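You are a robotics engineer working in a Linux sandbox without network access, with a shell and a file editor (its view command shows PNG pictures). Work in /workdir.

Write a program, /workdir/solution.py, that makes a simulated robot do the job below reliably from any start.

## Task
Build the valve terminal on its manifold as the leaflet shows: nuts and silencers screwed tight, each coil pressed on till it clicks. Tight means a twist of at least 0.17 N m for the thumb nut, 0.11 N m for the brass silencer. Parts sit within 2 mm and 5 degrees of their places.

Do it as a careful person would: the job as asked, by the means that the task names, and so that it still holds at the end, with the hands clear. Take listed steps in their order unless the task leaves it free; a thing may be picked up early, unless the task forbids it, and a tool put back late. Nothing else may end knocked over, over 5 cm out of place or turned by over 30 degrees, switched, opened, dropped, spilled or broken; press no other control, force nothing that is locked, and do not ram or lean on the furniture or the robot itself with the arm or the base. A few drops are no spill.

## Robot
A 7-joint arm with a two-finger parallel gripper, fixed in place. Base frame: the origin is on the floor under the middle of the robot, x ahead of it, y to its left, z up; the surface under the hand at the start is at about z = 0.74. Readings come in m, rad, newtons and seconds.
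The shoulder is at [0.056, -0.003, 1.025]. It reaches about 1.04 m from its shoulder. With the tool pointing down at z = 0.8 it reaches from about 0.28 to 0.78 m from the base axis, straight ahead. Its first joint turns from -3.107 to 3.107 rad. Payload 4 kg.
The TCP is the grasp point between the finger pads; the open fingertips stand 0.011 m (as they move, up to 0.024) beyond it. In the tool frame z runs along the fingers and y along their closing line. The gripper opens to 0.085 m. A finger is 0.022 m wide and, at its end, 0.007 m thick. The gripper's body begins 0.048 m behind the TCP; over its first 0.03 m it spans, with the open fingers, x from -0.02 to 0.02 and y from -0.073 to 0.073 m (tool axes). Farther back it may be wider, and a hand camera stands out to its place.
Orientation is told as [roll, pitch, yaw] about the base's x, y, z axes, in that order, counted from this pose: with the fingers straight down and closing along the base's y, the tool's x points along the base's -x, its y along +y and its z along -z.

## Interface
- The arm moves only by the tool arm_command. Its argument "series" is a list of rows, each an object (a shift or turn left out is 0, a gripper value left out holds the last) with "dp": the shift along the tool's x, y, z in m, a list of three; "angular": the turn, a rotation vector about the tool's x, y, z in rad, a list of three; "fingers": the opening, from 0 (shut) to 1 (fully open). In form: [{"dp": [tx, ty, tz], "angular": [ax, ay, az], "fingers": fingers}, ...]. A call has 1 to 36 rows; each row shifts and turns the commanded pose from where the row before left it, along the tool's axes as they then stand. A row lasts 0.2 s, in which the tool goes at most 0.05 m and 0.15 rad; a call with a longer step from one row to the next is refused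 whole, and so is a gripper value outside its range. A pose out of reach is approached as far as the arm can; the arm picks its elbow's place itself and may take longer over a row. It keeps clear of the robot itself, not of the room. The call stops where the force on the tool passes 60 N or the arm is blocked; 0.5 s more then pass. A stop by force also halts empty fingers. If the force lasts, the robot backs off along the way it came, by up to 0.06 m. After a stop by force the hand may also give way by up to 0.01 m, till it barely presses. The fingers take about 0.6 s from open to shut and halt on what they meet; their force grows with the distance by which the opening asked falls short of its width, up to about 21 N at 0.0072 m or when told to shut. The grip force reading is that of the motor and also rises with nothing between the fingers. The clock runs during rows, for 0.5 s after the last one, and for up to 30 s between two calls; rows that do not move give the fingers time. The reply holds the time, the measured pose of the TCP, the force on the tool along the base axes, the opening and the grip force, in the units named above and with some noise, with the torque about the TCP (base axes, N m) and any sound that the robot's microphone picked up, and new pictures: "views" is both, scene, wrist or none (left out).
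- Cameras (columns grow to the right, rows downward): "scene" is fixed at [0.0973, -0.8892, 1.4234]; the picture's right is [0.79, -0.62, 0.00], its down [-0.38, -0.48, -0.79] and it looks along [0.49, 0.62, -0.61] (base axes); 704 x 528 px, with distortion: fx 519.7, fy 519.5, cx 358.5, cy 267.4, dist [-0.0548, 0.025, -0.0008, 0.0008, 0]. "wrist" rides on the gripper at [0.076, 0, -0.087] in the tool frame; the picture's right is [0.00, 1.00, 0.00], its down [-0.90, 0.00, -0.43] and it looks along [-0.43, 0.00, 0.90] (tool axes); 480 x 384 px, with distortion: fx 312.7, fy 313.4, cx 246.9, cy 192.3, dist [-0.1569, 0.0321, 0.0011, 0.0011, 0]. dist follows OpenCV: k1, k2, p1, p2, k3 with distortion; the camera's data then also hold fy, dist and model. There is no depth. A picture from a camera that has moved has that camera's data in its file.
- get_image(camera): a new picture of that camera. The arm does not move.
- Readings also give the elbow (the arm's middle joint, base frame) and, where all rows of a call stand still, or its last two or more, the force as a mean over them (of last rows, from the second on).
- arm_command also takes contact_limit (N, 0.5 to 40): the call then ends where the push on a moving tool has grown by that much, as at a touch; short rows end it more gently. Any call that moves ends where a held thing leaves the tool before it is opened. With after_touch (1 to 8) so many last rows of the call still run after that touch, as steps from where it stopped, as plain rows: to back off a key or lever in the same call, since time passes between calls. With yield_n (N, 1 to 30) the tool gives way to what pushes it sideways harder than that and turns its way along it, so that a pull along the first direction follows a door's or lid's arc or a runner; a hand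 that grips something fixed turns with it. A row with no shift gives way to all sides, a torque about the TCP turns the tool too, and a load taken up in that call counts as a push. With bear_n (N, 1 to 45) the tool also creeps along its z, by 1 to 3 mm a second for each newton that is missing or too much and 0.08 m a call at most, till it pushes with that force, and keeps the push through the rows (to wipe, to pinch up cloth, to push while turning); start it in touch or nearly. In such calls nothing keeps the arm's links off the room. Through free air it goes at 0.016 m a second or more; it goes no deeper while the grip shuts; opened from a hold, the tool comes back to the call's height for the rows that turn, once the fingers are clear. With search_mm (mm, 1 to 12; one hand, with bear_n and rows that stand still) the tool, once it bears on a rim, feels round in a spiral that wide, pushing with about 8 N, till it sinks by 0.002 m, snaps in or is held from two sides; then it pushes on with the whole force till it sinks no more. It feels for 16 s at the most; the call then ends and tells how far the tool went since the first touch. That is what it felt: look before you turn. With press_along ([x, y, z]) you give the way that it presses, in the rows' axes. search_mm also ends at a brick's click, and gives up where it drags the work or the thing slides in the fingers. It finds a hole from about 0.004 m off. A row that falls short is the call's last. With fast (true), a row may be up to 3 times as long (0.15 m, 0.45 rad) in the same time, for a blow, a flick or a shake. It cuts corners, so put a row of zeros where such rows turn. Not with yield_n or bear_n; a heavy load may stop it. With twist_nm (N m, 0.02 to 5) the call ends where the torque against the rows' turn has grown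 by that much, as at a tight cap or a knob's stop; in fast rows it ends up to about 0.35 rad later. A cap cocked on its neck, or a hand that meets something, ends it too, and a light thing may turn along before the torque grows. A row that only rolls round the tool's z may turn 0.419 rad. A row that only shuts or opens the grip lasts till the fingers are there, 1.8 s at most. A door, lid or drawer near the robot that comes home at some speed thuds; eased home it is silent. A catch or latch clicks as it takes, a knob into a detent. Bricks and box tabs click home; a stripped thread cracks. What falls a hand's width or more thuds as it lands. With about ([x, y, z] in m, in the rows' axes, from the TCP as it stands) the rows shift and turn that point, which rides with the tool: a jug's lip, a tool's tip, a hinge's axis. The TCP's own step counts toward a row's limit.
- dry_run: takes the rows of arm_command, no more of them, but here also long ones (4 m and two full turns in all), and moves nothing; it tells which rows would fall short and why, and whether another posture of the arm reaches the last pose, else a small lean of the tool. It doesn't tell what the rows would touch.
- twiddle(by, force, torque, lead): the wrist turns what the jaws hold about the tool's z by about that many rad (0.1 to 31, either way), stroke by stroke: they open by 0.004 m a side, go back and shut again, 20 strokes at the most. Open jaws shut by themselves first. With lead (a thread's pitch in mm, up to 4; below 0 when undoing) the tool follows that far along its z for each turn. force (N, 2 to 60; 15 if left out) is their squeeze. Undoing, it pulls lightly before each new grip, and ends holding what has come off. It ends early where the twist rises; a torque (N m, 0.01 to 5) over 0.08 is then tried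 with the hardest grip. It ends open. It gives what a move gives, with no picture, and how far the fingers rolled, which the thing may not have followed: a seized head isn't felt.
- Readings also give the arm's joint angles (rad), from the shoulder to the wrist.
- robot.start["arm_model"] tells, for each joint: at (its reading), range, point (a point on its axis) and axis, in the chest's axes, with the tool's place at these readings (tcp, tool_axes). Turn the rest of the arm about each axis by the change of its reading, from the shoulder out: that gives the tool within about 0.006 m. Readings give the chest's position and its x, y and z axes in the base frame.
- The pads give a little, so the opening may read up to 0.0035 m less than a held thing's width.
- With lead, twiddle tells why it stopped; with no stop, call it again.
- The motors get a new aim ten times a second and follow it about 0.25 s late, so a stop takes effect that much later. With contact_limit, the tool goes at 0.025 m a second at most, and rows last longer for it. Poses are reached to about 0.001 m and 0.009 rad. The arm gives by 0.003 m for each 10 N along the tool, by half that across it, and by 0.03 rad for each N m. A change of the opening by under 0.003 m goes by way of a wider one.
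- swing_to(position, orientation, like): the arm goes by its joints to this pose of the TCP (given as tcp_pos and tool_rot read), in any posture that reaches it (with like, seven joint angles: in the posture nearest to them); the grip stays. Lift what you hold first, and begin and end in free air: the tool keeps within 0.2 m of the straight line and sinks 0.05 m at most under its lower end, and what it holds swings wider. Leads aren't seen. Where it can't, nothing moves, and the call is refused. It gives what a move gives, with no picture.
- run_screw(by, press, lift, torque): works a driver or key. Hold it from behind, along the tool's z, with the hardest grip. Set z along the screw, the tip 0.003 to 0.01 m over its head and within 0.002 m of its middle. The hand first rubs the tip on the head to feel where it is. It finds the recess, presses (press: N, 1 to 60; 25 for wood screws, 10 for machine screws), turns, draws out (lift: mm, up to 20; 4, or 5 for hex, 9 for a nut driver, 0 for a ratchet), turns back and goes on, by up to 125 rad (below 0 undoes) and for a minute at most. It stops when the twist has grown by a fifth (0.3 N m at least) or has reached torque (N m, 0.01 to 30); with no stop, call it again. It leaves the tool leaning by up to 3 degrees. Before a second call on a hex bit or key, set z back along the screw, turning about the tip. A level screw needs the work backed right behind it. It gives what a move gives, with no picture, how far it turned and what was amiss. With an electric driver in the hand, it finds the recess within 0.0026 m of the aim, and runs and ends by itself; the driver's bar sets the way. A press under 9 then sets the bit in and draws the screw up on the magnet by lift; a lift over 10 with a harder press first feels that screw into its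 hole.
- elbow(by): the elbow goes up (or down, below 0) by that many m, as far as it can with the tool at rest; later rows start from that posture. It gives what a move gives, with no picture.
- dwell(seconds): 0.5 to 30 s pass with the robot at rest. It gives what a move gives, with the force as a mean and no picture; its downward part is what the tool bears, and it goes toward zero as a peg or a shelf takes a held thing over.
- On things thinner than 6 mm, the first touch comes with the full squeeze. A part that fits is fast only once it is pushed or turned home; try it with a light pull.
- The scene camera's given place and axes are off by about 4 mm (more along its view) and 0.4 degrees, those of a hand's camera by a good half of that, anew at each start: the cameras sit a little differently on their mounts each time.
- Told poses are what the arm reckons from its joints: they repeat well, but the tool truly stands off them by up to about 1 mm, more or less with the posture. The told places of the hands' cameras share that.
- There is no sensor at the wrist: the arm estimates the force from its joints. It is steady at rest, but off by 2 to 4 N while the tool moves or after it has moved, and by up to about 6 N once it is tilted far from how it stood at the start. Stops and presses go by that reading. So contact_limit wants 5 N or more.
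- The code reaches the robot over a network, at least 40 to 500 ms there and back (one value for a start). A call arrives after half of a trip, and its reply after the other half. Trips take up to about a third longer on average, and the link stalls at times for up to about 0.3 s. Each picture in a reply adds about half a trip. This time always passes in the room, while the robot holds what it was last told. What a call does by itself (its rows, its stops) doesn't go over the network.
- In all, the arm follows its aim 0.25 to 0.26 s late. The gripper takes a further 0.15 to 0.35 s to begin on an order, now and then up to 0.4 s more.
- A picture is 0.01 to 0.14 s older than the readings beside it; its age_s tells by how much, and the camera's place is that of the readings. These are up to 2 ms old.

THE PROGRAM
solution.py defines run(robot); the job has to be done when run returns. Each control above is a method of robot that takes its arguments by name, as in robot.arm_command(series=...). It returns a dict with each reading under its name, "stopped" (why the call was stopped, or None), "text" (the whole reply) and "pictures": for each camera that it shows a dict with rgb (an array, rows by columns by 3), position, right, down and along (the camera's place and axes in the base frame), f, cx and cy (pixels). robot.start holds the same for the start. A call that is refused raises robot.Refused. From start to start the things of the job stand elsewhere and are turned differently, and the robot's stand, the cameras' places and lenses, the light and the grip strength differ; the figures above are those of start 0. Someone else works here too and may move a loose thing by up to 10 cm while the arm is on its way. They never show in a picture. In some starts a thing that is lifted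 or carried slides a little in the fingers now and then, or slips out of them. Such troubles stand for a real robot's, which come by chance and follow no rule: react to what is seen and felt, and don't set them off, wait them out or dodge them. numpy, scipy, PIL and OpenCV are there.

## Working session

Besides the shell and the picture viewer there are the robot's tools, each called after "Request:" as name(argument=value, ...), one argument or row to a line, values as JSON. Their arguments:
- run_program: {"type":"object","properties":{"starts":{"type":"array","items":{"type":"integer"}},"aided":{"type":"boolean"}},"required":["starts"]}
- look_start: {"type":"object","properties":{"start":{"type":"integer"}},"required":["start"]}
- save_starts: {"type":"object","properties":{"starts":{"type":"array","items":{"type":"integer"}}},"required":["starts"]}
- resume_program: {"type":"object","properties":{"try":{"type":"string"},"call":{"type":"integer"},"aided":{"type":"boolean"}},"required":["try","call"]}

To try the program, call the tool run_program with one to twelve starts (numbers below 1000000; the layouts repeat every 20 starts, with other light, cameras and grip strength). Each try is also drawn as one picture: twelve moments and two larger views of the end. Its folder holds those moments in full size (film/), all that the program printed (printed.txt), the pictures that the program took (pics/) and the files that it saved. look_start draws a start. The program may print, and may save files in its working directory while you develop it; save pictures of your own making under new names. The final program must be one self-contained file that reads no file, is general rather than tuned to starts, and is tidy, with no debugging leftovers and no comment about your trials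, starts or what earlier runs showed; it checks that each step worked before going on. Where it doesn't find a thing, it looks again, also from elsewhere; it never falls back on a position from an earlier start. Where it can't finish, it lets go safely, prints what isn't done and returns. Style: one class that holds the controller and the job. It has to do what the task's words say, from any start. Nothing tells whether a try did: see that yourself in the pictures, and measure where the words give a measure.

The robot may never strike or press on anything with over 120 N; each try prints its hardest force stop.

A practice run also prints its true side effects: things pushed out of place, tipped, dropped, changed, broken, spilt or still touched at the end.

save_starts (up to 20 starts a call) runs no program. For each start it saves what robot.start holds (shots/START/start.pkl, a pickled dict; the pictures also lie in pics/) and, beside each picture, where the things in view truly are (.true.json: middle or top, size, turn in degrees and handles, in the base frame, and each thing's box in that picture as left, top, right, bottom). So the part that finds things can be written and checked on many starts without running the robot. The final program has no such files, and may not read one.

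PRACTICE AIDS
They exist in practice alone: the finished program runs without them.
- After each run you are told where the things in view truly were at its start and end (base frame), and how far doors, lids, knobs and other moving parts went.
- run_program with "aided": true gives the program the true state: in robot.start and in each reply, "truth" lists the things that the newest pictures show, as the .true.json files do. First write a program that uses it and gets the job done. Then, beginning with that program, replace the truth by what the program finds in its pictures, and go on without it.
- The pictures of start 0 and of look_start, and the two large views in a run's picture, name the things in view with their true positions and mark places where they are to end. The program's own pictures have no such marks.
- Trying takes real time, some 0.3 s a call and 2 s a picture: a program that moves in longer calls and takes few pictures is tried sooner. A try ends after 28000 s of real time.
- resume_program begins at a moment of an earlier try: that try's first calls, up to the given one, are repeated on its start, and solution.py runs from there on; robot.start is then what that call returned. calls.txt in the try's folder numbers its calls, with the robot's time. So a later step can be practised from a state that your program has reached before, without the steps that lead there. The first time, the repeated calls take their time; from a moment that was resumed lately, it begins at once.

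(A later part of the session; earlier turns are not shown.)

Request:
run_program(
  starts=[0,2,3,6,9,16],
  aided=true,
)

```text
start 0: the program ran to its end; ended at 1285 s after 724 calls; force stops 0; side effects: none; picture: runs/016_start0/film.png
truly, at the start (base frame, m): seal plate middle [0.679, -0.097, 0.758], turned -90.0 degrees; seal plate middle [0.679, -0.14, 0.758], turned -90.0 degrees; seal plate middle [0.679, -0.183, 0.758], turned -90.0 degrees; seal plate middle [0.679, -0.226, 0.758], turned -90.0 degrees; seal plate middle [0.679, -0.269, 0.758], turned -90.0 degrees; blue valve middle [0.383, -0.09, 0.763], turned 145.0 degrees; red valve middle [0.398, 0.128, 0.763], turned -47.0 degrees; blanking block middle [0.447, 0.034, 0.757], turned 105.0 degrees; blue valve middle [0.767, 0.162, 0.763], turned 152.0 degrees; red valve middle [0.493, 0.113, 0.771], turned 125.0 degrees; clamp bar middle [0.595, -0.412, 0.762], turned 0.0 degrees; thumb nut middle [0.754, -0.572, 0.749], turned 130.0 degrees; thumb nut middle [0.497, -0.553, 0.757], turned -93.0 degrees; solenoid coil middle [0.786, -0.407, 0.753], turned 131.0 degrees; solenoid coil middle [0.644, -0.337, 0.753], turned -137.0 degrees; solenoid coil middle [0.33, -0.326, 0.753], turned 37.0 degrees
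truly, at the end (base frame, m): seal plate middle [0.56, -0.266, 0.776], turned -90.0 degrees; blue valve middle [0.56, -0.114, 0.801], turned -90.0 degrees; red valve middle [0.56, -0.266, 0.801], turned -90.0 degrees; blanking block middle [0.56, -0.19, 0.791], turned 90.0 degrees; blue valve middle [0.56, -0.228, 0.801], turned -90.0 degrees; red valve middle [0.56, -0.152, 0.801], turned -90.0 degrees; clamp bar middle [0.55, -0.191, 0.808], turned -90.0 degrees; thumb nut middle [0.55, -0.08, 0.821], turned 0.0 degrees; thumb nut middle [0.55, -0.3, 0.821], turned 165.0 degrees; solenoid coil middle [0.579, -0.266, 0.818], turned -125.0 degrees; solenoid coil middle [0.579, -0.114, 0.818], turned -110.0 degrees; solenoid coil middle [0.579, -0.152, 0.818], turned 20.0 degrees; solenoid coil middle [0.579, -0.228, 0.818], turned 88.0 degrees; brass silencer middle [0.578, -0.042, 0.788], turned 92.0 degrees; brass silencer middle [0.578, -0.338, 0.788], turned 165.0 degrees; seal rest middle [0.679, -0.183, 0.748], turned -90.0 degrees
p30
[648 1128]   hover True 
[651 1133]   shut w19.6 g20.7 tip770.7 (1.2, False) [-0.5, 1.7, 1.2]
[652 1135] pick True w19.6 [0.8 0.  0. ]
[656 1141]   hand 0.61 [-1.4 -0.5  0.1] 
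[660 1147]   lower 0.6 xy [-0.1  0.1] [-0.9, 1.6, 2.5] True
[666 1154] plan brass silencer [ 330. -350.  761.] tilt 0.0 m0.85 final c0.0 w20/38 a[-0.  0. 28.] p0
[669 1160]   hover True 
[672 1166]   shut w19.6 g21.2 tip765.0 (1.2, False) [-0.5, 0.1, 1.6]
[673 1167] pick True w19.6 [ 0.2  0.  -0.3]
[676 1171]   hand 0.69 [ 0.2 -0.2  0.6] 
[678 1174]   lower 0.3 xy [0.2 0.1] [-1.8, 0.7, 4.5] False
[681 1180]   thread True 2.7
[698 1220] CHECK brass silencer
     ! 719 twiddle ['fingers rolled: 0.035', 'strokes: 2', 'stopped: the twist at the wrist rose to the torque asked for']
[723 1282] seated True 0.81 [0.2 0.2 0.2] 
[723 1282] CHECK tight
The valve terminal is built.
[724 1285] END cpu 56
                                                                                                                                                                                                                                                                                                                                                                                                                                                                                                                                                                                                                                                                                                                                                                                                                                                                                                                                                                                                                                                                                                                                                                                                                                                                                                                                                                                                                                                                                                                                                                                                                                                                
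551 NOCLICK [] 19

start 2: the program ran to its end; ended at 1296 s after 732 calls; force stops 0; side effects: none; picture: runs/016_start2/film.png
truly, at the start (base frame, m): seal plate middle [0.69, 0.222, 0.758], turned -92.0 degrees; seal plate middle [0.689, 0.179, 0.758], turned -92.0 degrees; seal plate middle [0.687, 0.136, 0.758], turned -92.0 degrees; seal plate middle [0.686, 0.093, 0.758], turned -92.0 degrees; seal plate middle [0.685, 0.05, 0.758], turned -92.0 degrees; blue valve middle [0.369, 0.383, 0.763], turned 143.0 degrees; red valve middle [0.712, 0.298, 0.763], turned 97.0 degrees; blanking block middle [0.504, 0.265, 0.761], turned 0.0 degrees; blue valve middle [0.437, 0.251, 0.763], turned 176.0 degrees; red valve middle [0.545, 0.532, 0.771], turned 68.0 degrees; clamp bar middle [0.595, -0.062, 0.762], turned 0.0 degrees; thumb nut middle [0.423, -0.131, 0.749], turned -4.0 degrees; thumb nut middle [0.728, -0.022, 0.749], turned 136.0 degrees; solenoid coil middle [0.385, -0.077, 0.753], turned -150.0 degrees; solenoid coil middle [0.474, -0.182, 0.761], turned 7.0 degrees; solenoid coil middle [0.616, 0.045, 0.761], turned -92.0 degrees
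truly, at the end (base frame, m): seal plate middle [0.56, 0.236, 0.776], turned -90.0 degrees; blue valve middle [0.56, 0.123, 0.801], turned -90.0 degrees; red valve middle [0.56, 0.199, 0.801], turned -90.0 degrees; blanking block middle [0.56, 0.161, 0.791], turned 90.0 degrees; blue valve middle [0.56, 0.237, 0.801], turned -90.0 degrees; red valve middle [0.56, 0.084, 0.801], turned -90.0 degrees; clamp bar middle [0.551, 0.161, 0.808], turned 90.0 degrees; thumb nut middle [0.55, 0.27, 0.821], turned 66.0 degrees; thumb nut middle [0.55, 0.05, 0.82], turned -32.0 degrees; solenoid coil middle [0.579, 0.199, 0.818], turned -70.0 degrees; solenoid coil middle [0.579, 0.122, 0.817], turned 34.0 degrees; solenoid coil middle [0.579, 0.236, 0.818], turned -96.0 degrees; solenoid coil middle [0.579, 0.084, 0.817], turned -22.0 degrees; brass silencer middle [0.578, 0.012, 0.788], turned 24.0 degrees; brass silencer middle [0.578, 0.308, 0.788], turned 92.0 degrees; fittings board middle [0.595, -0.13, 0.749], turned -90.0 degrees
kes: 2', 'stopped: the twist at the wrist rose to the torque asked for']
[667 1168] seated True 0.84 [-1.   0.6  0.2] 
[667 1168] CHECK tight
[671 1174] plan brass silencer [445.  85. 761.] tilt 0.0 m0.92 final c0.0 w20/38 a[-0.  0. 28.] p0
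[675 1179]   hover True 
[678 1184]   shut w20.1 g27.2 tip765.0 (0.5, False) [1.9, 1.4, -0.5]
[679 1186] pick True w20.1 [0.3 0.  0.1]
[682 1189]   hand 0.71 [-1.8 -0.2  0.8] 
[686 1194]   lower 0.1 xy [0.3 0. ] [0.1, 1.0, 5.8] False
[689 1199]   thread True 2.3
[706 1234] CHECK brass silencer
     ! 727 twiddle ['fingers rolled: 0.017', 'strokes: 2', 'stopped: the twist at the wrist rose to the torque asked for']
[731 1294] seated True 0.84 [0.9 0.5 0.1] 
[731 1294] CHECK tight
The valve terminal is built.
[732 1296] END cpu 72
                                                                                                                                                                                                                                                                                                                                                                                                                                                                                                                                                                                                                                                                                                                                                                                                                                                                                                                                                                                                                                                                                                                                                                                                                                                                                                                                                                                                                                                                                                                                                                                                                                                                
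160 HIGH blue valve 4.6; 257 NOPICK clamp bar; 263 NOPICK clamp bar; 302 NOTFAST thumb nut; 519 NOCLICK; 604 NOCLICK [] 19

start 3: the program ran to its end; ended at 1440 s after 809 calls; force stops 0; side effects: none; picture: runs/016_start3/film.png
truly, at the start (base frame, m): seal plate middle [0.695, 0.324, 0.758], turned -90.0 degrees; seal plate middle [0.696, 0.281, 0.758], turned -90.0 degrees; seal plate middle [0.696, 0.238, 0.758], turned -90.0 degrees; seal plate middle [0.696, 0.195, 0.758], turned -90.0 degrees; seal plate middle [0.697, 0.152, 0.758], turned -90.0 degrees; blue valve middle [0.686, 0.59, 0.763], turned -98.0 degrees; red valve middle [0.39, 0.387, 0.763], turned 157.0 degrees; blanking block middle [0.546, 0.46, 0.761], turned -171.0 degrees; blue valve middle [0.536, 0.541, 0.771], turned -165.0 degrees; red valve middle [0.438, 0.225, 0.763], turned 154.0 degrees; clamp bar middle [0.595, -0.012, 0.762], turned 0.0 degrees; thumb nut middle [0.715, -0.189, 0.752], turned -178.0 degrees; thumb nut middle [0.391, -0.114, 0.749], turned -58.0 degrees; solenoid coil middle [0.457, -0.198, 0.753], turned 0.0 degrees; solenoid coil middle [0.803, -0.125, 0.753], turned 10.0 degrees; solenoid coil middle [0.568, 0.019, 0.756], turned -47.0 degrees
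truly, at the end (base frame, m): blue valve middle [0.56, 0.172, 0.801], turned -90.0 degrees; red valve middle [0.56, 0.134, 0.801], turned -90.0 degrees; blanking block middle [0.56, 0.21, 0.791], turned -90.0 degrees; blue valve middle [0.56, 0.286, 0.801], turned -90.0 degrees; red valve middle [0.56, 0.248, 0.801], turned -90.0 degrees; clamp bar middle [0.549, 0.21, 0.808], turned 90.0 degrees; thumb nut middle [0.55, 0.32, 0.82], turned -163.0 degrees; thumb nut middle [0.55, 0.1, 0.821], turned -138.0 degrees; solenoid coil middle [0.579, 0.248, 0.817], turned 86.0 degrees; solenoid coil middle [0.579, 0.172, 0.818], turned 143.0 degrees; solenoid coil middle [0.579, 0.134, 0.818], turned -82.0 degrees; solenoid coil middle [0.579, 0.286, 0.817], turned -4.0 degrees; brass silencer middle [0.578, 0.062, 0.788], turned 155.0 degrees; brass silencer middle [0.578, 0.358, 0.788], turned -24.0 degrees; fittings board middle [0.595, -0.08, 0.749], turned -90.0 degrees; bumper ring middle [0.517, -0.295, 0.752], turned -90.0 degrees
, False) [-1.7, 0.7, 0.3]
[740 1294] pick True w19.6 [-0.2  0.  -0. ]
[743 1298]   hand 0.71 [ 0.1 -0.1  0.5] 
[747 1302]   lower -0.1 xy [0.  0.2] [-0.6, -0.2, 3.9] False
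[750 1307] NOTFAST brass silencer
[754 1320] NOTFAST brass silencer
[755 1324]   thread False False
[759 1333]   hand 0.73 [-0.2 -0.2  0.5] 
[763 1337]   lower -0.1 xy [-0.2  0.4] [-0.9, 0.7, 5.7] False
[766 1342]   thread True 2.5
[783 1378] CHECK brass silencer
     ! 804 twiddle ['fingers rolled: 0.017', 'strokes: 2', 'stopped: the twist at the wrist rose to the torque asked for']
[808 1438] seated True 0.86 [0.6 0.8 0.2] 
[808 1438] CHECK tight
The valve terminal is built.
[809 1440] END cpu 96
                                                                                                                                                                                                                                                                                                                                                                                                                                                                                                                                                                                                                                                                                                                                                                                                                                                                                                                                                                                                                                                                                                                                                                                                                                                                                                                                                                                                                                                                                                                                                                                                                                                                
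269 NOPICK clamp bar; 275 NOPICK clamp bar; 309 NOPICK thumb nut; 421 NOTFAST thumb nut; 425 NOTFAST thumb nut; 434 HIGH thumb nut 3.2; 629 NOPICK solenoid coil; 750 NOTFAST brass silencer; 754 NOTFAST brass silencer [] 19

start 6: the program ran to its end; ended at 1356 s after 774 calls; force stops 0; side effects: none; picture: runs/016_start6/film.png
truly, at the start (base frame, m): seal plate middle [0.683, 0.296, 0.758], turned -90.0 degrees; seal plate middle [0.683, 0.253, 0.758], turned -90.0 degrees; seal plate middle [0.683, 0.21, 0.758], turned -90.0 degrees; seal plate middle [0.683, 0.167, 0.758], turned -90.0 degrees; seal plate middle [0.683, 0.124, 0.758], turned -90.0 degrees; blue valve middle [0.486, 0.164, 0.768], turned -147.0 degrees; red valve middle [0.54, 0.586, 0.768], turned -30.0 degrees; blanking block middle [0.688, 0.573, 0.758], turned 17.0 degrees; blue valve middle [0.484, 0.451, 0.768], turned 134.0 degrees; red valve middle [0.426, 0.224, 0.763], turned -19.0 degrees; clamp bar middle [0.605, -0.004, 0.762], turned 1.0 degrees; thumb nut middle [0.505, 0.099, 0.757], turned 85.0 degrees; thumb nut middle [0.37, 0.212, 0.749], turned -99.0 degrees; solenoid coil middle [0.396, 0.086, 0.753], turned 24.0 degrees; solenoid coil middle [0.613, -0.048, 0.761], turned -61.0 degrees; solenoid coil middle [0.751, -0.046, 0.751], turned -87.0 degrees
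truly, at the end (base frame, m): seal plate middle [0.56, 0.287, 0.776], turned -90.0 degrees; blue valve middle [0.559, 0.286, 0.801], turned -90.0 degrees; red valve middle [0.56, 0.135, 0.801], turned -90.0 degrees; blanking block middle [0.56, 0.211, 0.791], turned -90.0 degrees; blue valve middle [0.56, 0.173, 0.801], turned -90.0 degrees; red valve middle [0.56, 0.248, 0.801], turned -89.0 degrees; clamp bar middle [0.55, 0.211, 0.808], turned 90.0 degrees; thumb nut middle [0.55, 0.1, 0.821], turned 116.0 degrees; thumb nut middle [0.55, 0.32, 0.821], turned 166.0 degrees; solenoid coil middle [0.578, 0.286, 0.817], turned 8.0 degrees; solenoid coil middle [0.579, 0.249, 0.817], turned 1.0 degrees; solenoid coil middle [0.579, 0.135, 0.817], turned -56.0 degrees; solenoid coil middle [0.579, 0.173, 0.817], turned -3.0 degrees; brass silencer middle [0.578, 0.062, 0.788], turned 50.0 degrees; brass silencer middle [0.578, 0.358, 0.788], turned 119.0 degrees; fittings board middle [0.606, -0.072, 0.749], turned -89.0 degrees
twiddle ['fingers rolled: 0.035', 'strokes: 2', 'stopped: the twist at the wrist rose to the torque asked for']
[715 1229] seated True 0.84 [1.  0.1 0.2] 
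[715 1229] CHECK tight
[719 1236] plan brass silencer [660. -42. 769.] tilt 0.0 m0.94 final c0.0 w20/38 a[-0.  0. 28.] p0
[722 1239]   hover True 
[725 1244]   shut w20.0 g28.1 tip772.3 (-1.2, False) [-0.8, 1.0, -1.6]
[726 1245] pick True w20.0 [ 0.2  0.  -0.5]
[729 1249]   hand 0.74 [-0.  -0.2  0.6] 
[731 1252]   lower -0.0 xy [-0.7 -0.2] [-2.1, 2.2, 3.4] False
[734 1257]   thread True 2.6
[751 1296] CHECK brass silencer
     ! 769 twiddle ['fingers rolled: 0.035', 'strokes: 2', 'stopped: the twist at the wrist rose to the torque asked for']
[773 1354] seated True 0.84 [-0.1  0.   0.1] 
[773 1354] CHECK tight
The valve terminal is built.
[774 1356] END cpu 72
                                                                                                                                                                                                                                                                                                                                                                                                                                                                                                                                                                                                                                                                                                                                                                                                                                                                                                                                                                                                                                                                                                                                                                                                                                                                                                                                                                                                                                                                                                                                                                                                                                                                
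306 NOPICK clamp bar; 312 NOPICK clamp bar; 519 NOCLICK; 582 NOCLICK [] 19

start 9: the program ran to its end; ended at 1482 s after 731 calls; force stops 0; side effects: none; picture: runs/016_start9/film.png
truly, at the start (base frame, m): seal plate middle [0.55, -0.486, 0.758], turned -134.0 degrees; seal plate middle [0.52, -0.517, 0.758], turned -134.0 degrees; seal plate middle [0.49, -0.548, 0.758], turned -134.0 degrees; seal plate middle [0.46, -0.578, 0.758], turned -134.0 degrees; seal plate middle [0.43, -0.609, 0.758], turned -134.0 degrees; blue valve middle [0.593, -0.118, 0.763], turned 115.0 degrees; red valve middle [0.634, -0.437, 0.763], turned -10.0 degrees; blanking block middle [0.767, -0.447, 0.753], turned 15.0 degrees; blue valve middle [0.723, -0.191, 0.763], turned -99.0 degrees; red valve middle [0.547, -0.256, 0.771], turned 140.0 degrees; clamp bar middle [0.271, -0.641, 0.762], turned -45.0 degrees; thumb nut middle [0.026, -0.563, 0.749], turned 51.0 degrees; thumb nut middle [0.118, -0.766, 0.749], turned -132.0 degrees; solenoid coil middle [-0.039, -0.636, 0.753], turned 106.0 degrees; solenoid coil middle [0.232, -0.798, 0.761], turned 20.0 degrees; solenoid coil middle [0.288, -0.398, 0.753], turned -15.0 degrees
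truly, at the end (base frame, m): seal plate middle [0.349, -0.513, 0.776], turned -135.0 degrees; blue valve middle [0.456, -0.406, 0.801], turned -135.0 degrees; red valve middle [0.43, -0.432, 0.801], turned -135.0 degrees; blanking block middle [0.403, -0.46, 0.791], turned -135.0 degrees; blue valve middle [0.376, -0.486, 0.801], turned -135.0 degrees; red valve middle [0.35, -0.513, 0.801], turned -135.0 degrees; clamp bar middle [0.396, -0.452, 0.808], turned -135.0 degrees; thumb nut middle [0.318, -0.53, 0.821], turned 61.0 degrees; thumb nut middle [0.474, -0.375, 0.821], turned 20.0 degrees; solenoid coil middle [0.389, -0.5, 0.818], turned 156.0 degrees; solenoid coil middle [0.363, -0.527, 0.818], turned -62.0 degrees; solenoid coil middle [0.47, -0.419, 0.817], turned -6.0 degrees; solenoid coil middle [0.443, -0.446, 0.818], turned -115.0 degrees; brass silencer middle [0.52, -0.368, 0.788], turned -135.0 degrees; brass silencer middle [0.311, -0.577, 0.788], turned 14.0 degrees; fittings board middle [0.223, -0.689, 0.749], turned -135.0 degrees
CHECK brass silencer
     ! 663 twiddle ['fingers rolled: 0.035', 'strokes: 2', 'stopped: the twist at the wrist rose to the torque asked for']
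[667 1332] seated True 0.84 [ 1.  -0.3  0.2] 
[667 1332] CHECK tight
[671 1340] plan brass silencer [ 273. -512.  769.] tilt 0.0 m0.90 final c0.4 w20/38 a[-0.  0. 28.] p0
[674 1344]   hover True 
[677 1351]   shut w20.0 g23.3 tip773.4 (1.5, False) [0.1, -0.2, 1.6]
[678 1352] pick True w20.0 [0.2 0.  0.2]
[681 1356]   hand 0.62 [-0.2 -0.2  0.6] 
[685 1362]   lower 0.4 xy [-0.4  0.2] [-0.3, 0.2, 3.2] True
[689 1369]   thread True 2.4
[706 1412] CHECK brass silencer
     ! 726 twiddle ['fingers rolled: 0.035', 'strokes: 2', 'stopped: the twist at the wrist rose to the torque asked for']
[730 1479] seated True 0.76 [ 0.5 -0.1  0.2] 
[730 1479] CHECK tight
The valve terminal is built.
[731 1482] END cpu 60
                                                                                                                                                                                                                                                                                                                                                                                                                                                                                                                                                                                                                                                                                                                                                                                                                                                                                                                                                                                                                                                                                                                                                                                                                                                                                                                                                                                                                                                                                                                                                                                                                                                                
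512 NOCLICK; 544 NOPICK solenoid coil [] 19

start 16: the program ran to its end; ended at 1488 s after 885 calls; force stops 0; side effects: none; picture: runs/016_start16/film.png
truly, at the start (base frame, m): seal plate middle [0.679, 0.171, 0.758], turned -90.0 degrees; seal plate middle [0.679, 0.128, 0.758], turned -90.0 degrees; seal plate middle [0.679, 0.085, 0.758], turned -90.0 degrees; seal plate middle [0.679, 0.042, 0.758], turned -90.0 degrees; seal plate middle [0.679, -0.001, 0.758], turned -90.0 degrees; blue valve middle [0.526, 0.479, 0.771], turned -93.0 degrees; red valve middle [0.375, 0.088, 0.763], turned 16.0 degrees; blanking block middle [0.524, 0.419, 0.761], turned 168.0 degrees; blue valve middle [0.696, 0.288, 0.763], turned 115.0 degrees; red valve middle [0.46, 0.378, 0.771], turned -172.0 degrees; clamp bar middle [0.595, -0.112, 0.762], turned 0.0 degrees; thumb nut middle [0.764, -0.191, 0.749], turned -17.0 degrees; thumb nut middle [0.387, -0.258, 0.749], turned -46.0 degrees; solenoid coil middle [0.849, -0.16, 0.753], turned 40.0 degrees; solenoid coil middle [0.41, -0.187, 0.753], turned -41.0 degrees; solenoid coil middle [0.69, -0.064, 0.753], turned -173.0 degrees
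truly, at the end (base frame, m): seal plate middle [0.56, 0.072, 0.776], turned -90.0 degrees; blue valve middle [0.56, 0.072, 0.801], turned -90.0 degrees; red valve middle [0.56, 0.148, 0.801], turned -90.0 degrees; blanking block middle [0.56, 0.111, 0.791], turned -90.0 degrees; blue valve middle [0.56, 0.186, 0.801], turned -90.0 degrees; red valve middle [0.56, 0.034, 0.801], turned -90.0 degrees; clamp bar middle [0.549, 0.111, 0.808], turned 90.0 degrees; thumb nut middle [0.55, 0.22, 0.82], turned 88.0 degrees; thumb nut middle [0.55, 0.0, 0.821], turned -136.0 degrees; solenoid coil middle [0.579, 0.034, 0.818], turned 61.0 degrees; solenoid coil middle [0.579, 0.072, 0.818], turned -79.0 degrees; solenoid coil middle [0.579, 0.186, 0.817], turned -165.0 degrees; solenoid coil middle [0.579, 0.148, 0.817], turned -51.0 degrees; brass silencer middle [0.578, 0.258, 0.788], turned 47.0 degrees; brass silencer middle [0.438, -0.158, 0.751], turned -90.0 degrees; bumper ring middle [0.517, -0.395, 0.752], turned -90.0 degrees
mmand ['out of reach, approached as far as the arm can: row 3 (row 3: joint 6, 7 at its end (1 is ']
     ! 882 arm_command ['out of reach, approached as far as the arm can: row 4 (row 4: joint 6, 7 at its end (1 is ']
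[884 1483] pick False w38.3 False
[884 1483] NOPICK brass silencer
Stopped: no brass silencer could be picked up. Not done: the brass silencers.
[885 1488] END cpu 99
                                                                                                                                                                                                                                                                                                                                                                                                                                                                                                                                                                                                                                                                                                                                                                                                                                                                                                                                                                                                                                                                                                                                                                                                                                                                                                                                                                                                                                                                                                                                                                                                                                                                
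47 STOCK 20; 253 NOPICK clamp bar; 469 NOCLICK; 491 NOCLICK; 513 NOCLICK; 586 NOTFAST brass silencer; 590 NOTFAST brass silencer; 663 NOPICK brass silencer; 671 NOPICK brass silencer; 688 NOPICK brass silencer; 705 NOPICK brass silencer; 723 NOPICK brass silencer; 740 NOPICK brass silencer; 758 NOPICK brass silencer; 776 NOPICK brass silencer; 794 NOPICK brass silencer; 812 NOPICK brass silencer; 830 NOPICK brass silencer; 848 NOPICK brass silencer; 866 NOPICK brass silencer; 884 NOPICK brass silencer [] 18
```

```bash
cd /workdir; cut -c1-220 runs/016_start0/printed.txt | sed -n 1,400p | grep -v '^ *$' | head -230
```

```text
[47 56] stock [('blank', 0.75, 6.8)] 19
[47 56] CHECK stock
[50 89] plan seal plate [680. -98. 758.] tilt 0.0 m0.73 final c3.8 w22/40 a[-14.   0.   3.] p0
[53 92]   hover True true[-0.7  0.6 -0.4] t0
[56 98]   shut w22.0 g20.5 tip756.5 (0.3, False) [0.7, 0.4, 2.9]
[57 100] pick True w22.0 [-1.2  0.  -0.3]
[60 102]   hand 0.66 [-0.2  0.1  0.2] true[-0.4  0.1  0.3] t0
[64 107]   lower -1.1 xy [0.2 0.2] [-0.1, -0.6, 2.6] False
[68 112] seated True 0.73 [0.4 0.2 0.1] true[-0.6  0.6 -0.4] t0
[68 112] CHECK seal plate
[71 115] plan seal plate [ 679. -141.  758.] tilt 0.0 m0.72 final c2.9 w22/40 a[0. 0. 3.] p0
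[74 118]   hover True true[-0.5  1.  -0.4] t0
[77 123]   shut w22.0 g20.7 tip756.6 (0.1, False) [0.6, 0.2, 2.5]
[78 124] pick True w22.0 [-0.5  0.  -0.2]
[81 127]   hand 0.69 [0.9 0.2 0.1] true[-0.7  0.5  0.2] t0
[85 132]   lower -1.0 xy [0.2 0.2] [-2.1, 0.4, 3.8] False
[89 137] seated True 0.71 [0.3 0.1 0.1] true[-0.5  0.6 -0.4] t0
[89 137] CHECK seal plate
[92 140] plan seal plate [ 679. -184.  758.] tilt 0.0 m0.72 final c2.9 w22/40 a[0. 0. 3.] p0
[95 143]   hover True true[-0.3  0.9 -0.4] t0
[98 148]   shut w22.0 g21.4 tip756.7 (0.6, False) [-0.3, -0.2, 2.7]
[99 150] pick True w22.0 [-1.2  0.  -0.1]
[102 153]   hand 0.70 [0.9 0.2 0.1] true[ 0.3  0.3 -0.3] t0
[106 158]   lower -1.4 xy [0.4 0. ] [-0.7, 0.2, 5.0] False
[110 162] seated True 0.72 [0.4 0.2 0. ] true[-0.4  0.6 -0.4] t0
[110 162] CHECK seal plate
[113 165] plan seal plate [ 679. -227.  758.] tilt 0.0 m0.72 final c2.9 w22/40 a[0. 0. 3.] p0
[116 168]   hover True true[-0.2  0.8 -0.4] t0
[119 173]   shut w22.0 g20.7 tip756.6 (0.1, False) [0.4, 0.6, 0.9]
[120 175] pick True w22.0 [-0.3  0.  -0.2]
[123 177]   hand 0.70 [0.4 0.2 0.3] true[ 0.2  0.5 -0.2] t0
[125 181]   lower -1.1 xy [0.4 0.1] [-0.3, -0.2, 3.7] False
[129 185] seated True 0.72 [0.6 0.2 0.1] true[-0.4  0.6 -0.4] t0
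[129 185] CHECK seal plate
[132 188] plan seal plate [ 679. -270.  758.] tilt 0.0 m0.73 final c3.8 w22/40 a[-14.   0.   3.] p0
[135 191]   hover True true[ 0.1  1.  -0.4] t0
[138 196]   shut w22.0 g20.6 tip756.2 (0.9, False) [0.1, -0.7, 3.7]
[139 197] pick True w22.0 [-0.9  0.  -0.6]
[142 200]   hand 0.63 [0.4 0.2 0.5] true[-0.6  0.7 -0.8] t0
[146 205]   lower -0.7 xy [ 0.2 -0.2] [-1.2, -0.2, 3.4] False
[150 209] seated True 0.74 [-0.  -0.2  0. ] true[-0.3  0.6 -0.4] t0
[150 209] CHECK seal plate
[153 213] plan blue valve [384. -90. 763.] tilt 0.0 m0.80 final c0.2 w64/82 a[-0.  0. 14.] p0
[156 216]   hover True true[-0.7  0.2 -0.4] t0
[159 222]   shut w64.0 g20.3 tip751.2 (0.2, False) [-0.3, -0.3, 0.2]
[160 223] pick True w64.0 [ 0.  -0.  -0.2]
[163 228]   hand 0.78 [-0.2  0.4 -0. ] true[-0.3  0.5  0.3] t0
[167 234]   lower -0.4 xy [-0.  -0.6] [-0.9, -0.2, 3.4] False
[171 238] seated True 0.83 [-0.1 -0.3 -0.2] true[-0.6  0.6 -0.4] t0
[171 238] CHECK blue valve
[174 242] plan red valve [494. 113. 771.] tilt 0.0 m0.78 final c0.2 w64/82 a[-0.  0. 14.] p0
[177 248]   hover True true[-0.9  0.2 -0.4] t0
[180 254]   shut w64.0 g20.2 tip759.5 (-0.1, False) [-0.1, 0.1, 0.2]
[181 255] pick True w64.0 [ 0.3 -0.   0.1]
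[184 261]   hand 0.80 [-0.2  0.   0.1] true[0.1 0.6 0.3] t0
[188 266]   lower -0.1 xy [0.4 0.1] [-1.3, 0.8, 3.7] False
[192 270] seated True 0.84 [ 0.3  0.2 -0.3] true[-0.5  0.6 -0.4] t0
[192 270] CHECK red valve
[198 278] plan blanking block [448.  34. 757.] tilt 6.6 m0.72 final c0.2 w64/82 a[-0. -0. 14.] p0
[201 282]   hover True true[-0.9  0.1 -0.2] t7
[204 288]   shut w64.0 g21.2 tip756.0 (0.1, False) [-0.5, 0.5, 0.1]
[205 289] pick True w64.0 [-0.1  0.   0.5]
[208 293]   hand 0.61 [-0.7  0.4 -0.4] true[-0.3 -0.2 -0.6] t1
[211 297]   lower -0.3 xy [-0.4  0.8] [-0.4, 1.9, 4.0] False
[215 302] seated True 0.78 [-0.2  0.4 -0.3] true[-0.4  0.6 -0.4] t0
[215 302] CHECK blanking block
[218 306] plan blue valve [768. 162. 763.] tilt 0.0 m0.83 final c0.8 w64/82 a[-0. -0. 14.] p15
[221 313]   hover True true[-0.6  0.4 -0.4] t0
[224 318]   shut w64.0 g20.6 tip750.5 (0.8, False) [-0.4, 0.5, 1.1]
[225 320] pick True w64.0 [-0.1 -0.  -0.3]
[229 330]   hand 0.76 [-0.5  0.1  0.3] true[ 0.  -0.3  0.2] t0
[233 334]   lower -0.3 xy [0.3 0.3] [-0.9, 2.9, 3.5] False
[237 339] seated True 0.8 [-0.1  0.2 -0.1] true[-0.4  0.6 -0.4] t0
[237 339] CHECK blue valve
[240 343] plan red valve [399. 128. 763.] tilt 0.0 m0.85 final c0.2 w64/82 a[-0. -0. 14.] p0
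[243 346]   hover True true[-1.4 -0.4 -0.4] t0
[246 352]   shut w64.0 g20.8 tip751.4 (0.6, False) [0.1, -0.5, 0.3]
[247 353] pick True w64.0 [-0.1  0.   0. ]
[250 358]   hand 0.78 [-0.7  0.4  0.1] true[-0.4 -0.1 -0.6] t0
[254 363]   lower -0.3 xy [ 0.4 -0. ] [-1.1, 1.1, 3.7] False
[258 367] seated True 0.84 [ 0.4 -0.1 -0.1] true[-0.3  0.6 -0.4] t0
[258 367] CHECK red valve
[261 370] plan clamp bar [ 595. -412.  762.] tilt 0.0 m0.81 final c2.0 w18/36 a[-22.   0.   3.] p0
[264 374]   hover True true[-0.1  0.3 -0.4] t0
[267 379]   shut w18.0 g20.9 tip758.9 (1.5, False) [-0.4, 0.6, 1.5]
[268 381] pick True w18.0 [ 0.4  0.  -0. ]
[271 386]   hand 0.92 [-0.2 -0.1  0.2] true[-0.7  0.6 -0.2] t0
[273 390]   lower 0.3 xy [-0.3 -0.3] [-1.3, 0.7, 5.4] False
[277 394] seated True 0.95 [-0.2 -0.2  0.1] true[-0.4 -0.4 -0.4] t0
[277 394] CHECK clamp bar
[280 398] plan thumb nut [ 497. -553.  757.] tilt 0.0 m0.84 final c0.8 w24/42 a[ 0.  0. 10.] p0
[283 401]   hover True true[-0.3  0.2 -0.4] t0
[286 406]   shut w23.2 g20.9 tip754.8 (0.8, False) [-0.4, 0.4, 0.8]
[287 408] pick True w23.2 [-0.3  0.  -0.6]
[290 412]   hand 0.76 [-0.6  0.  -0. ] true[ 0.5  0.7 -0.5] t1
[294 416]   lower -0.4 xy [-0.3  0.1] [-1.4, 0.6, 5.5] False
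[297 423]   thread True 5.2
[329 504] CHECK thumb nut
[333 511] plan thumb nut [ 755. -572.  749.] tilt 0.0 m0.89 final None
[333 511] plan thumb nut [ 755. -572.  749.] tilt 0.0 m0.89 stage c4.3 w24/42 a[-6.  0. 15.] p45
[336 516]   hover True true[-0.5  0.5 -0.4] t0
[339 522]   shut w23.6 g21.0 tip744.3 (1.5, False) [-0.5, 2.2, 1.3]
[340 523] pick True w23.6 [ 1.   0.  -1.3]
[343 532]   hand 0.17 [-0. -0.  0.] true[-0.5  0.2  0.8] t0
[347 537]   lower -1.5 xy [0.1 0.1] [0.6, -0.7, 3.9] False
[353 545] plan thumb nut [411.  70. 749.] tilt 0.0 m0.85 final c0.5 w24/42 a[ 0.  0. 10.] p0
[356 551]   hover True true[-0.4  0.1 -0.4] t0
[359 556]   shut w23.6 g20.7 tip747.8 (0.2, False) [-0.4, -0.1, 0.0]
[360 558] pick True w23.6 [0.1 0.  0.4]
[363 561]   hand 0.72 [0.4 0.1 0. ] true[-0.   0.4 -0.8] t0
[367 566]   lower 0.3 xy [0.2 0.1] [-2.5, 0.6, 6.1] False
[370 572]   thread True 5.3
[402 649] CHECK thumb nut
     ! 423 twiddle ['fingers rolled: 0.035', 'strokes: 2', 'stopped: the twist at the wrist rose to the torque asked for']
[427 713] seated True 0.86 [-0.3  0.2 -0. ] true[-0.6  0.6 -0.4] t0
[427 713] CHECK tight
     ! 448 twiddle ['fingers rolled: 0.82', 'strokes: 2', 'stopped: the twist at the wrist rose to the torque asked for']
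[452 780] seated True 0.81 [-0.1  0.1 -0. ] true[-0.3  0.6 -0.4] t0
[452 780] CHECK tight
     ! 467 twiddle ['fingers rolled: 0.035', 'strokes: 2', 'stopped: the twist at the wrist rose to the torque asked for']
[471 826] seated True 0.89 [-0.3 -0.  -0. ] true[-0.6  0.6 -0.4] t0
[471 826] CHECK tight
[475 834] plan solenoid coil [ 644. -338.  756.] tilt 0.0 m0.78 final c0.1 w22/40 a[-0.  0. 16.] p0
[479 840]   hover True true[-0.5  0.7 -2.9] t0
[482 845]   shut w21.6 g21.1 tip753.4 (1.0, False) [0.2, 0.1, 1.0]
[483 846] pick True w21.6 [0.5 0.  0.1]
[486 850]   hand 0.62 [ 1.   0.4 -0.4] true[-1.3  0.9 -3.8] t1
     ! 490 arm_command ['heard: snap']
[490 856]   lower -0.2 xy [0.6 0.6] [-1.2, 1.2, 6.0] False
[494 860] seated True 0.78 [-0.2 -0.1  0. ] true[-0.6  0.6 -1.9] t0
[494 860] CHECK coil
[497 864] plan solenoid coil [ 330. -327.  756.] tilt 0.0 m0.80 final c0.2 w22/40 a[-0.  0. 16.] p0
[500 867]   hover True true[ 0.4  1.  -2.9] t0
[503 872]   shut w22.0 g20.7 tip754.1 (0.7, False) [-0.3, -0.9, 0.9]
[504 874] pick True w22.0 [0.2 0.  0.8]
[507 878]   hand 0.66 [0.1 0.  0.3] true[-1.1  0.4 -2.8] t0
     ! 511 arm_command ['heard: snap']
[511 884]   lower -1.1 xy [ 0.1 -0. ] [-0.1, 1.7, 4.5] False
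[515 888] seated True 0.73 [-0.1  0.1  0. ] true[-0.5  0.6 -1.9] t0
[515 888] CHECK coil
[518 892] plan solenoid coil [ 786. -408.  756.] tilt 0.0 m0.89 final None
[518 892] plan solenoid coil [ 786. -408.  756.] tilt 0.0 m0.89 stage c1.5 w22/40 a[-1.  0. 16.] p30
[521 899]   hover True true[ 0.2  0.6 -2.9] t0
[524 906]   shut w21.6 g21.1 tip751.2 (0.7, False) [-0.8, 0.7, 1.2]
[525 908] pick True w21.6 [1.2 0.  0.5]
[528 916]   hand 0.73 [-0.9  0.3  0.2] true[ 0.3  0.3 -2.3] t1
[532 921]   lower -0.3 xy [0.5 0.6] [-0.9, 1.2, 5.3] False
[537 928] plan solenoid coil [ 367. -562.  756.] tilt 0.0 m0.78 final c0.1 w22/40 a[-0.  0. 16.] p0
[540 932]   hover True 
[543 937]   shut w22.0 g21.0 tip753.7 (0.3, False) [0.3, 1.0, 0.3]
[544 938] pick True w22.0 [0.2 0.  0.4]
[547 943]   hand 0.69 [-0.4  0.2 -0.1] 
[551 949]   lower -0.9 xy [ 0.1 -0.6] [-2.3, 1.2, 2.2] False
[551 949] NOCLICK
     ! 552 arm_command ['heard: snap']
[556 955] seated True 0.78 [0.7 0.  0. ] 
[556 955] CHECK coil
[559 958] plan solenoid coil [ 372. -270.  756.] tilt 0.0 m0.81 final c0.2 w22/40 a[-0.  0. 16.] p0
[562 962]   hover True true[-0.6  1.1 -2.9] t0
[565 967]   shut w22.0 g20.9 tip754.3 (-0.1, False) [-0.8, -0.6, -0.2]
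[566 968] pick True w22.0 [0.3 0.  1. ]
[569 972]   hand 0.65 [-0.3 -0.  -0. ] true[-0.3  0.9 -2.4] t0
     ! 573 arm_command ['heard: snap']
[573 978]   lower -1.4 xy [ 0.3 -0.1] [-0.8, 0.6, 3.2] False
[577 981] seated True 0.76 [ 0.4 -0.1  0.1] true[-0.3  0.6 -1.9] t0
[577 981] CHECK coil
[583 990] plan brass silencer [ 331. -401.  761.] tilt 0.0 m0.88 final c0.0 w20/38 a[-0.  0. 28.] p0
[586 995]   hover True 
[589 1000]   shut w19.6 g21.0 tip765.7 (0.3, False) [-0.3, 0.7, 0.2]
[590 1001] pick True w19.6 [0.3 0.  0.4]
[593 1006]   hand 0.68 [-0.2 -0.2  0.6] 
[597 1011]   lower 0.0 xy [-0.5  0.1] [-3.4, 1.0, 5.1] False
[600 1017]   thread True 2.5
[617 1054] CHECK brass silencer
     ! 637 twiddle ['fingers rolled: 0.035', 'strokes: 2', 'stopped: the twist at the wrist rose to the torque asked for']
[641 1114] seated True 0.83 [0.3 0.9 0.2] 
[641 1114] CHECK tight
[645 1120] plan brass silencer [ 661. -555.  769.] tilt 0.0 m0.93 final None
[645 1120] plan brass silencer [ 661. -555.  769.] tilt 0.0 m0.93 stage c1.2 w20/38 a[-0.  0. 28.] p30
[648 1128]   hover True 
[651 1133]   shut w19.6 g20.7 tip770.7 (1.2, False) [-0.5, 1.7, 1.2]
[652 1135] pick True w19.6 [0.8 0.  0. ]
[656 1141]   hand 0.61 [-1.4 -0.5  0.1] 
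[660 1147]   lower 0.6 xy [-0.1  0.1] [-0.9, 1.6, 2.5] True
[666 1154] plan brass silencer [ 330. -350.  761.] tilt 0.0 m0.85 final c0.0 w20/38 a[-0.  0. 28.] p0
[669 1160]   hover True 
[672 1166]   shut w19.6 g21.2 tip765.0 (1.2, False) [-0.5, 0.1, 1.6]
[673 1167] pick True w19.6 [ 0.2  0.  -0.3]
[676 1171]   hand 0.69 [ 0.2 -0.2  0.6] 
[678 1174]   lower 0.3 xy [0.2 0.1] [-1.8, 0.7, 4.5] False
[681 1180]   thread True 2.7
[698 1220] CHECK brass silencer
     ! 719 twiddle ['fingers rolled: 0.035', 'strokes: 2', 'stopped: the twist at the wrist rose to the torque asked for']
[723 1282] seated True 0.81 [0.2 0.2 0.2] 
[723 1282] CHECK tight
The valve terminal is built.
[724 1285] END cpu 56
551 NOCLICK [] 19
```

View /workdir/runs/016_start0/film.png

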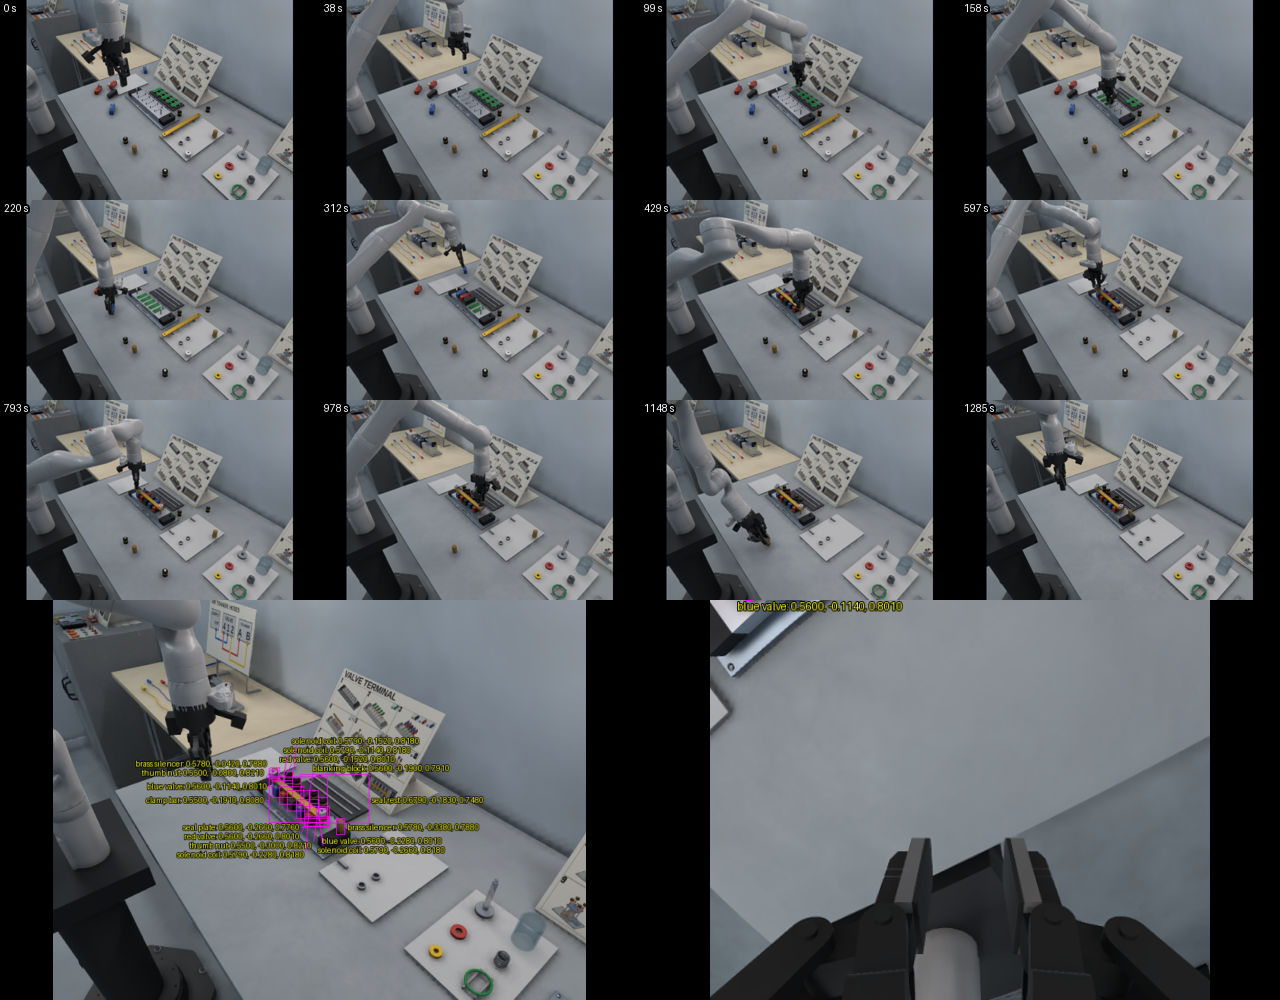

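```bash
cd /workdir; cat > dev/seg.sh <<'EOF'
#!/bin/bash
# seg.sh run from to : log lines with call numbers in range
python - "$@" <<'PY'
import sys,re
r,a,b=sys.argv[1],int(sys.argv[2]),int(sys.argv[3])
n=0
for l in open(f'/workdir/runs/{r}/printed.txt'):
    m=re.match(r'\s*(?:\[|! )(\d+)',l)
    if m: n=int(m.group(1))
    if a<=n<=b and l.strip(): print(l.rstrip()[:230])
PY
EOF
chmod +x dev/seg.sh; for x in "2 150 175" "2 245 310" "3 258 450" ; do set -- $x; echo "== $1"; dev/seg.sh 016_start$1 $2 $3; done
```

```text
== 2
[152 208]   shut w63.9 g27.4 tip751.3 (-0.4, False) [1.1, -0.5, -0.6]
[153 210] pick True w63.9 [-0.4 -0.   0.4]
[156 214]   hand 0.78 [0.1 0.6 0.8] true[-0.3  0.1  0.4] t0
[160 219]   lower 4.6 xy [-0.4 -0.1] [0.8, 0.7, -1.1] True
[160 219] HIGH blue valve 4.6
     ! 162 arm_command ['the tool went since the first touch: [-0.0009, -0.0002, -0.0001]']
[166 242] seated True 0.82 [-1.  -0.1 -0.3] true[-0.4  0.2  0.1] t0
[166 242] CHECK blue valve
[169 246] plan red valve [712. 298. 763.] tilt 0.0 m0.67 final c1.0 w64/82 a[-0.  0. 14.] p0
[172 252]   hover True true[ 0.3 -0.1  0.1] t0
[175 257]   shut w63.9 g27.9 tip750.2 (0.3, False) [-0.3, 1.4, 1.3]
== 2
[247 363]   lower -0.4 xy [ 0.  -0.3] [-0.1, 1.7, 5.3] False
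[251 367] seated True 0.77 [ 0.1 -0.2 -0. ] true[ 0.4 -0.8  0.1] t0
[251 367] CHECK red valve
[254 370] plan clamp bar [595. -62. 762.] tilt 0.0 m0.77 final c2.0 w18/36 a[-22.   0.   3.] p0
[257 375]   hover False true[-0.3 -0.5  0.1] t0
[257 375] pick False w36.4 False
[257 375] NOPICK clamp bar
[260 378] plan clamp bar [595. -61. 762.] tilt 0.0 m0.88 final c3.2 w18/36 a[0. 0. 4.] p0
[263 381]   hover False true[-0.3 -0.8  0.1] t0
[263 381] pick False w36.7 False
[263 381] NOPICK clamp bar
[266 384] plan clamp bar [595. -61. 762.] tilt 0.0 m0.87 final c3.8 w18/36 a[-22.   0.   7.] p15
[269 388]   hover True true[-0.5 -1.2  0.1] t0
[272 392]   shut w18.0 g28.2 tip760.3 (0.5, False) [2.0, 1.4, 0.7]
[273 394] pick True w18.0 [ 0.1  0.  -0.4]
[277 402]   hand 0.92 [ 0.2 -0.1  0.3] true[ 0.2 -0.4 -0.4] t0
[279 406]   lower 0.2 xy [ 0.3 -0.1] [-0.2, 0.1, 2.5] False
[283 409] seated True 0.92 [0.2 0.4 0.1] true[-0.  -0.9  0.1] t0
[283 409] CHECK clamp bar
[286 413] plan thumb nut [728. -21. 749.] tilt 0.0 m0.89 final c0.8 w24/42 a[ 0.  0. 10.] p0
[290 423]   hover True true[ 0.  -0.7  0.1] t0
[293 429]   shut w23.5 g28.0 tip746.4 (-0.1, False) [0.5, 0.4, -1.3]
[294 431] pick True w23.5 [ 0.4  0.  -0.5]
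[297 437]   hand 0.81 [-0.1  0.   0. ] true[ 0.4 -0.2  0.7] t0
[299 440]   lower -0.5 xy [ 0.2 -0.3] [0.8, -2.1, 3.4] False
[302 445] NOTFAST thumb nut
[306 457]   thread True 4.2
== 3
[259 385]   lower -0.3 xy [-0.  -0.1] [-0.9, 0.2, 3.7] False
[263 389] seated True 0.84 [ 0.2  0.1 -0.4] true[ 0.1 -0.   0. ] t0
[263 389] CHECK red valve
[266 393] plan clamp bar [595. -12. 762.] tilt 0.0 m0.79 final c2.0 w18/36 a[-22.   0.   3.] p0
[269 398]   hover False true[-0.1 -0.1  0. ] t0
[269 398] pick False w36.4 False
[269 398] NOPICK clamp bar
[272 401] plan clamp bar [595. -12. 762.] tilt 0.0 m0.82 final c3.2 w18/36 a[0. 0. 4.] p0
[275 404]   hover False true[-0.2  0.4  0. ] t0
[275 404] pick False w36.4 False
[275 404] NOPICK clamp bar
[278 407] plan clamp bar [595. -12. 762.] tilt 0.0 m0.82 final c3.8 w18/36 a[-22.   0.   7.] p15
[281 411]   hover True true[-0.2  0.2  0. ] t0
[284 416]   shut w18.0 g34.8 tip760.4 (-0.7, False) [-0.1, 0.3, -0.3]
[285 418] pick True w18.0 [-0.3  0.  -0.5]
[288 423]   hand 0.95 [-0.4 -0.1  0.2] true[-0.1  0.3  0.4] t0
[292 429]   lower -0.1 xy [0.1 0.5] [-0.7, -0.2, 3.6] False
[296 433] seated True 0.95 [0.1 0.6 0.1] true[-0. -0.  0.] t0
[296 433] CHECK clamp bar
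[306 447] plan thumb nut [ 394. -121.  771.] tilt 0.0 m0.72 final c0.5 w24/42 a[ 0.  0. 10.] p0
[309 451]   hover False true[ -3.1   7.  -22.1] t0
[309 451] pick False w42.4 False
[309 451] NOPICK thumb nut
[312 454] plan thumb nut [ 390. -114.  749.] tilt 0.0 m0.87 final c0.5 w24/42 a[ 0.  0. 10.] p0
[315 458]   hover True true[0.6 0.2 0. ] t0
[318 463]   shut w24.0 g34.5 tip747.1 (-1.3, False) [-1.2, -0.6, -0.9]
[319 464] pick True w24.0 [0.  0.  0.1]
[322 468]   hand 0.89 [-0.2  0.1 -0. ] true[-0.3 -0.   0.5] t0
[324 471]   lower -0.1 xy [-0.   0.1] [-0.5, 0.6, 3.1] False
[327 476]   thread True 4.8
[354 543] CHECK thumb nut
[361 554] plan thumb nut [ 716. -189.  752.] tilt 90.0 m0.91 final None
[361 554] plan thumb nut [ 716. -189.  752.] tilt 90.0 m0.91 stage None
[361 554] plan thumb nut [ 716. -189.  752.] tilt 90.0 m0.91 stage c3.5 w24/42 a[ 2.  0. 12.] p90
[364 563]   hover True true[-0.9  0.2  0.2] t90
[367 568]   shut w23.6 g34.8 tip747.7 (-1.1, False) [-0.6, 0.1, 2.1]
[368 570] pick True w23.6 [-0.1  0.   1. ]
[371 576]   hand 0.62 [-0.2  0.2  0. ] true[0.9 0.6 0.5] t90
[373 579]   lower -0.4 xy [ 0.6 -0.2] [0.2, -0.6, -0.6] True
[382 591] plan thumb nut [352. 330. 752.] tilt 90.0 m0.91 final None
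[382 591] plan thumb nut [352. 330. 752.] tilt 90.0 m0.91 stage c5.4 w24/42 a[-3.  0. 17.] p60
[387 606]   hover True true[0.3 0.3 0.2] t90
[390 612]   shut w24.0 g34.6 tip743.0 (-1.0, False) [-0.4, 1.1, -0.7]
[391 613] pick True w24.0 [ 0.1  0.  -0.4]
[395 625]   hand 0.75 [-0.1  0.1 -0. ] true[ 0.3 -0.1 -0.2] t0
[397 628]   lower 0.1 xy [-0.   0.4] [-3.0, 0.2, -0.9] True
[404 639] plan thumb nut [350. 331. 749.] tilt 0.0 m0.86 final c0.5 w24/42 a[ 0.  0. 10.] p0
[407 644]   hover True true[-0.  -0.2  0. ] t0
[410 649]   shut w24.0 g34.9 tip746.9 (-0.2, False) [-0.8, 0.4, -1.0]
[411 650] pick True w24.0 [ 0.8  0.  -0.1]
[414 654]   hand 0.90 [-0.2  0.1 -0.1] true[ 0.1 -0.3  0. ] t0
[418 658]   lower 0.7 xy [-0.3  0.2] [-4.0, 0.5, 4.0] False
[421 663] NOTFAST thumb nut
[425 676] NOTFAST thumb nut
[426 681]   thread False False
[430 688]   hand 0.91 [-0.7  0.  -0. ] true[0.6 0.4 0.2] t0
[434 692]   lower 3.2 xy [0.2 0. ] [-1.1, 0.6, -0.8] True
[434 692] HIGH thumb nut 3.2
     ! 436 arm_command ['the tool went since the first touch: [-0.0007, -0.0002, -0.0029]', 'stopped in row 3: it sank and bears again, or is held from two sides; the commanded pose i']
[440 706]   thread True 5.0
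```

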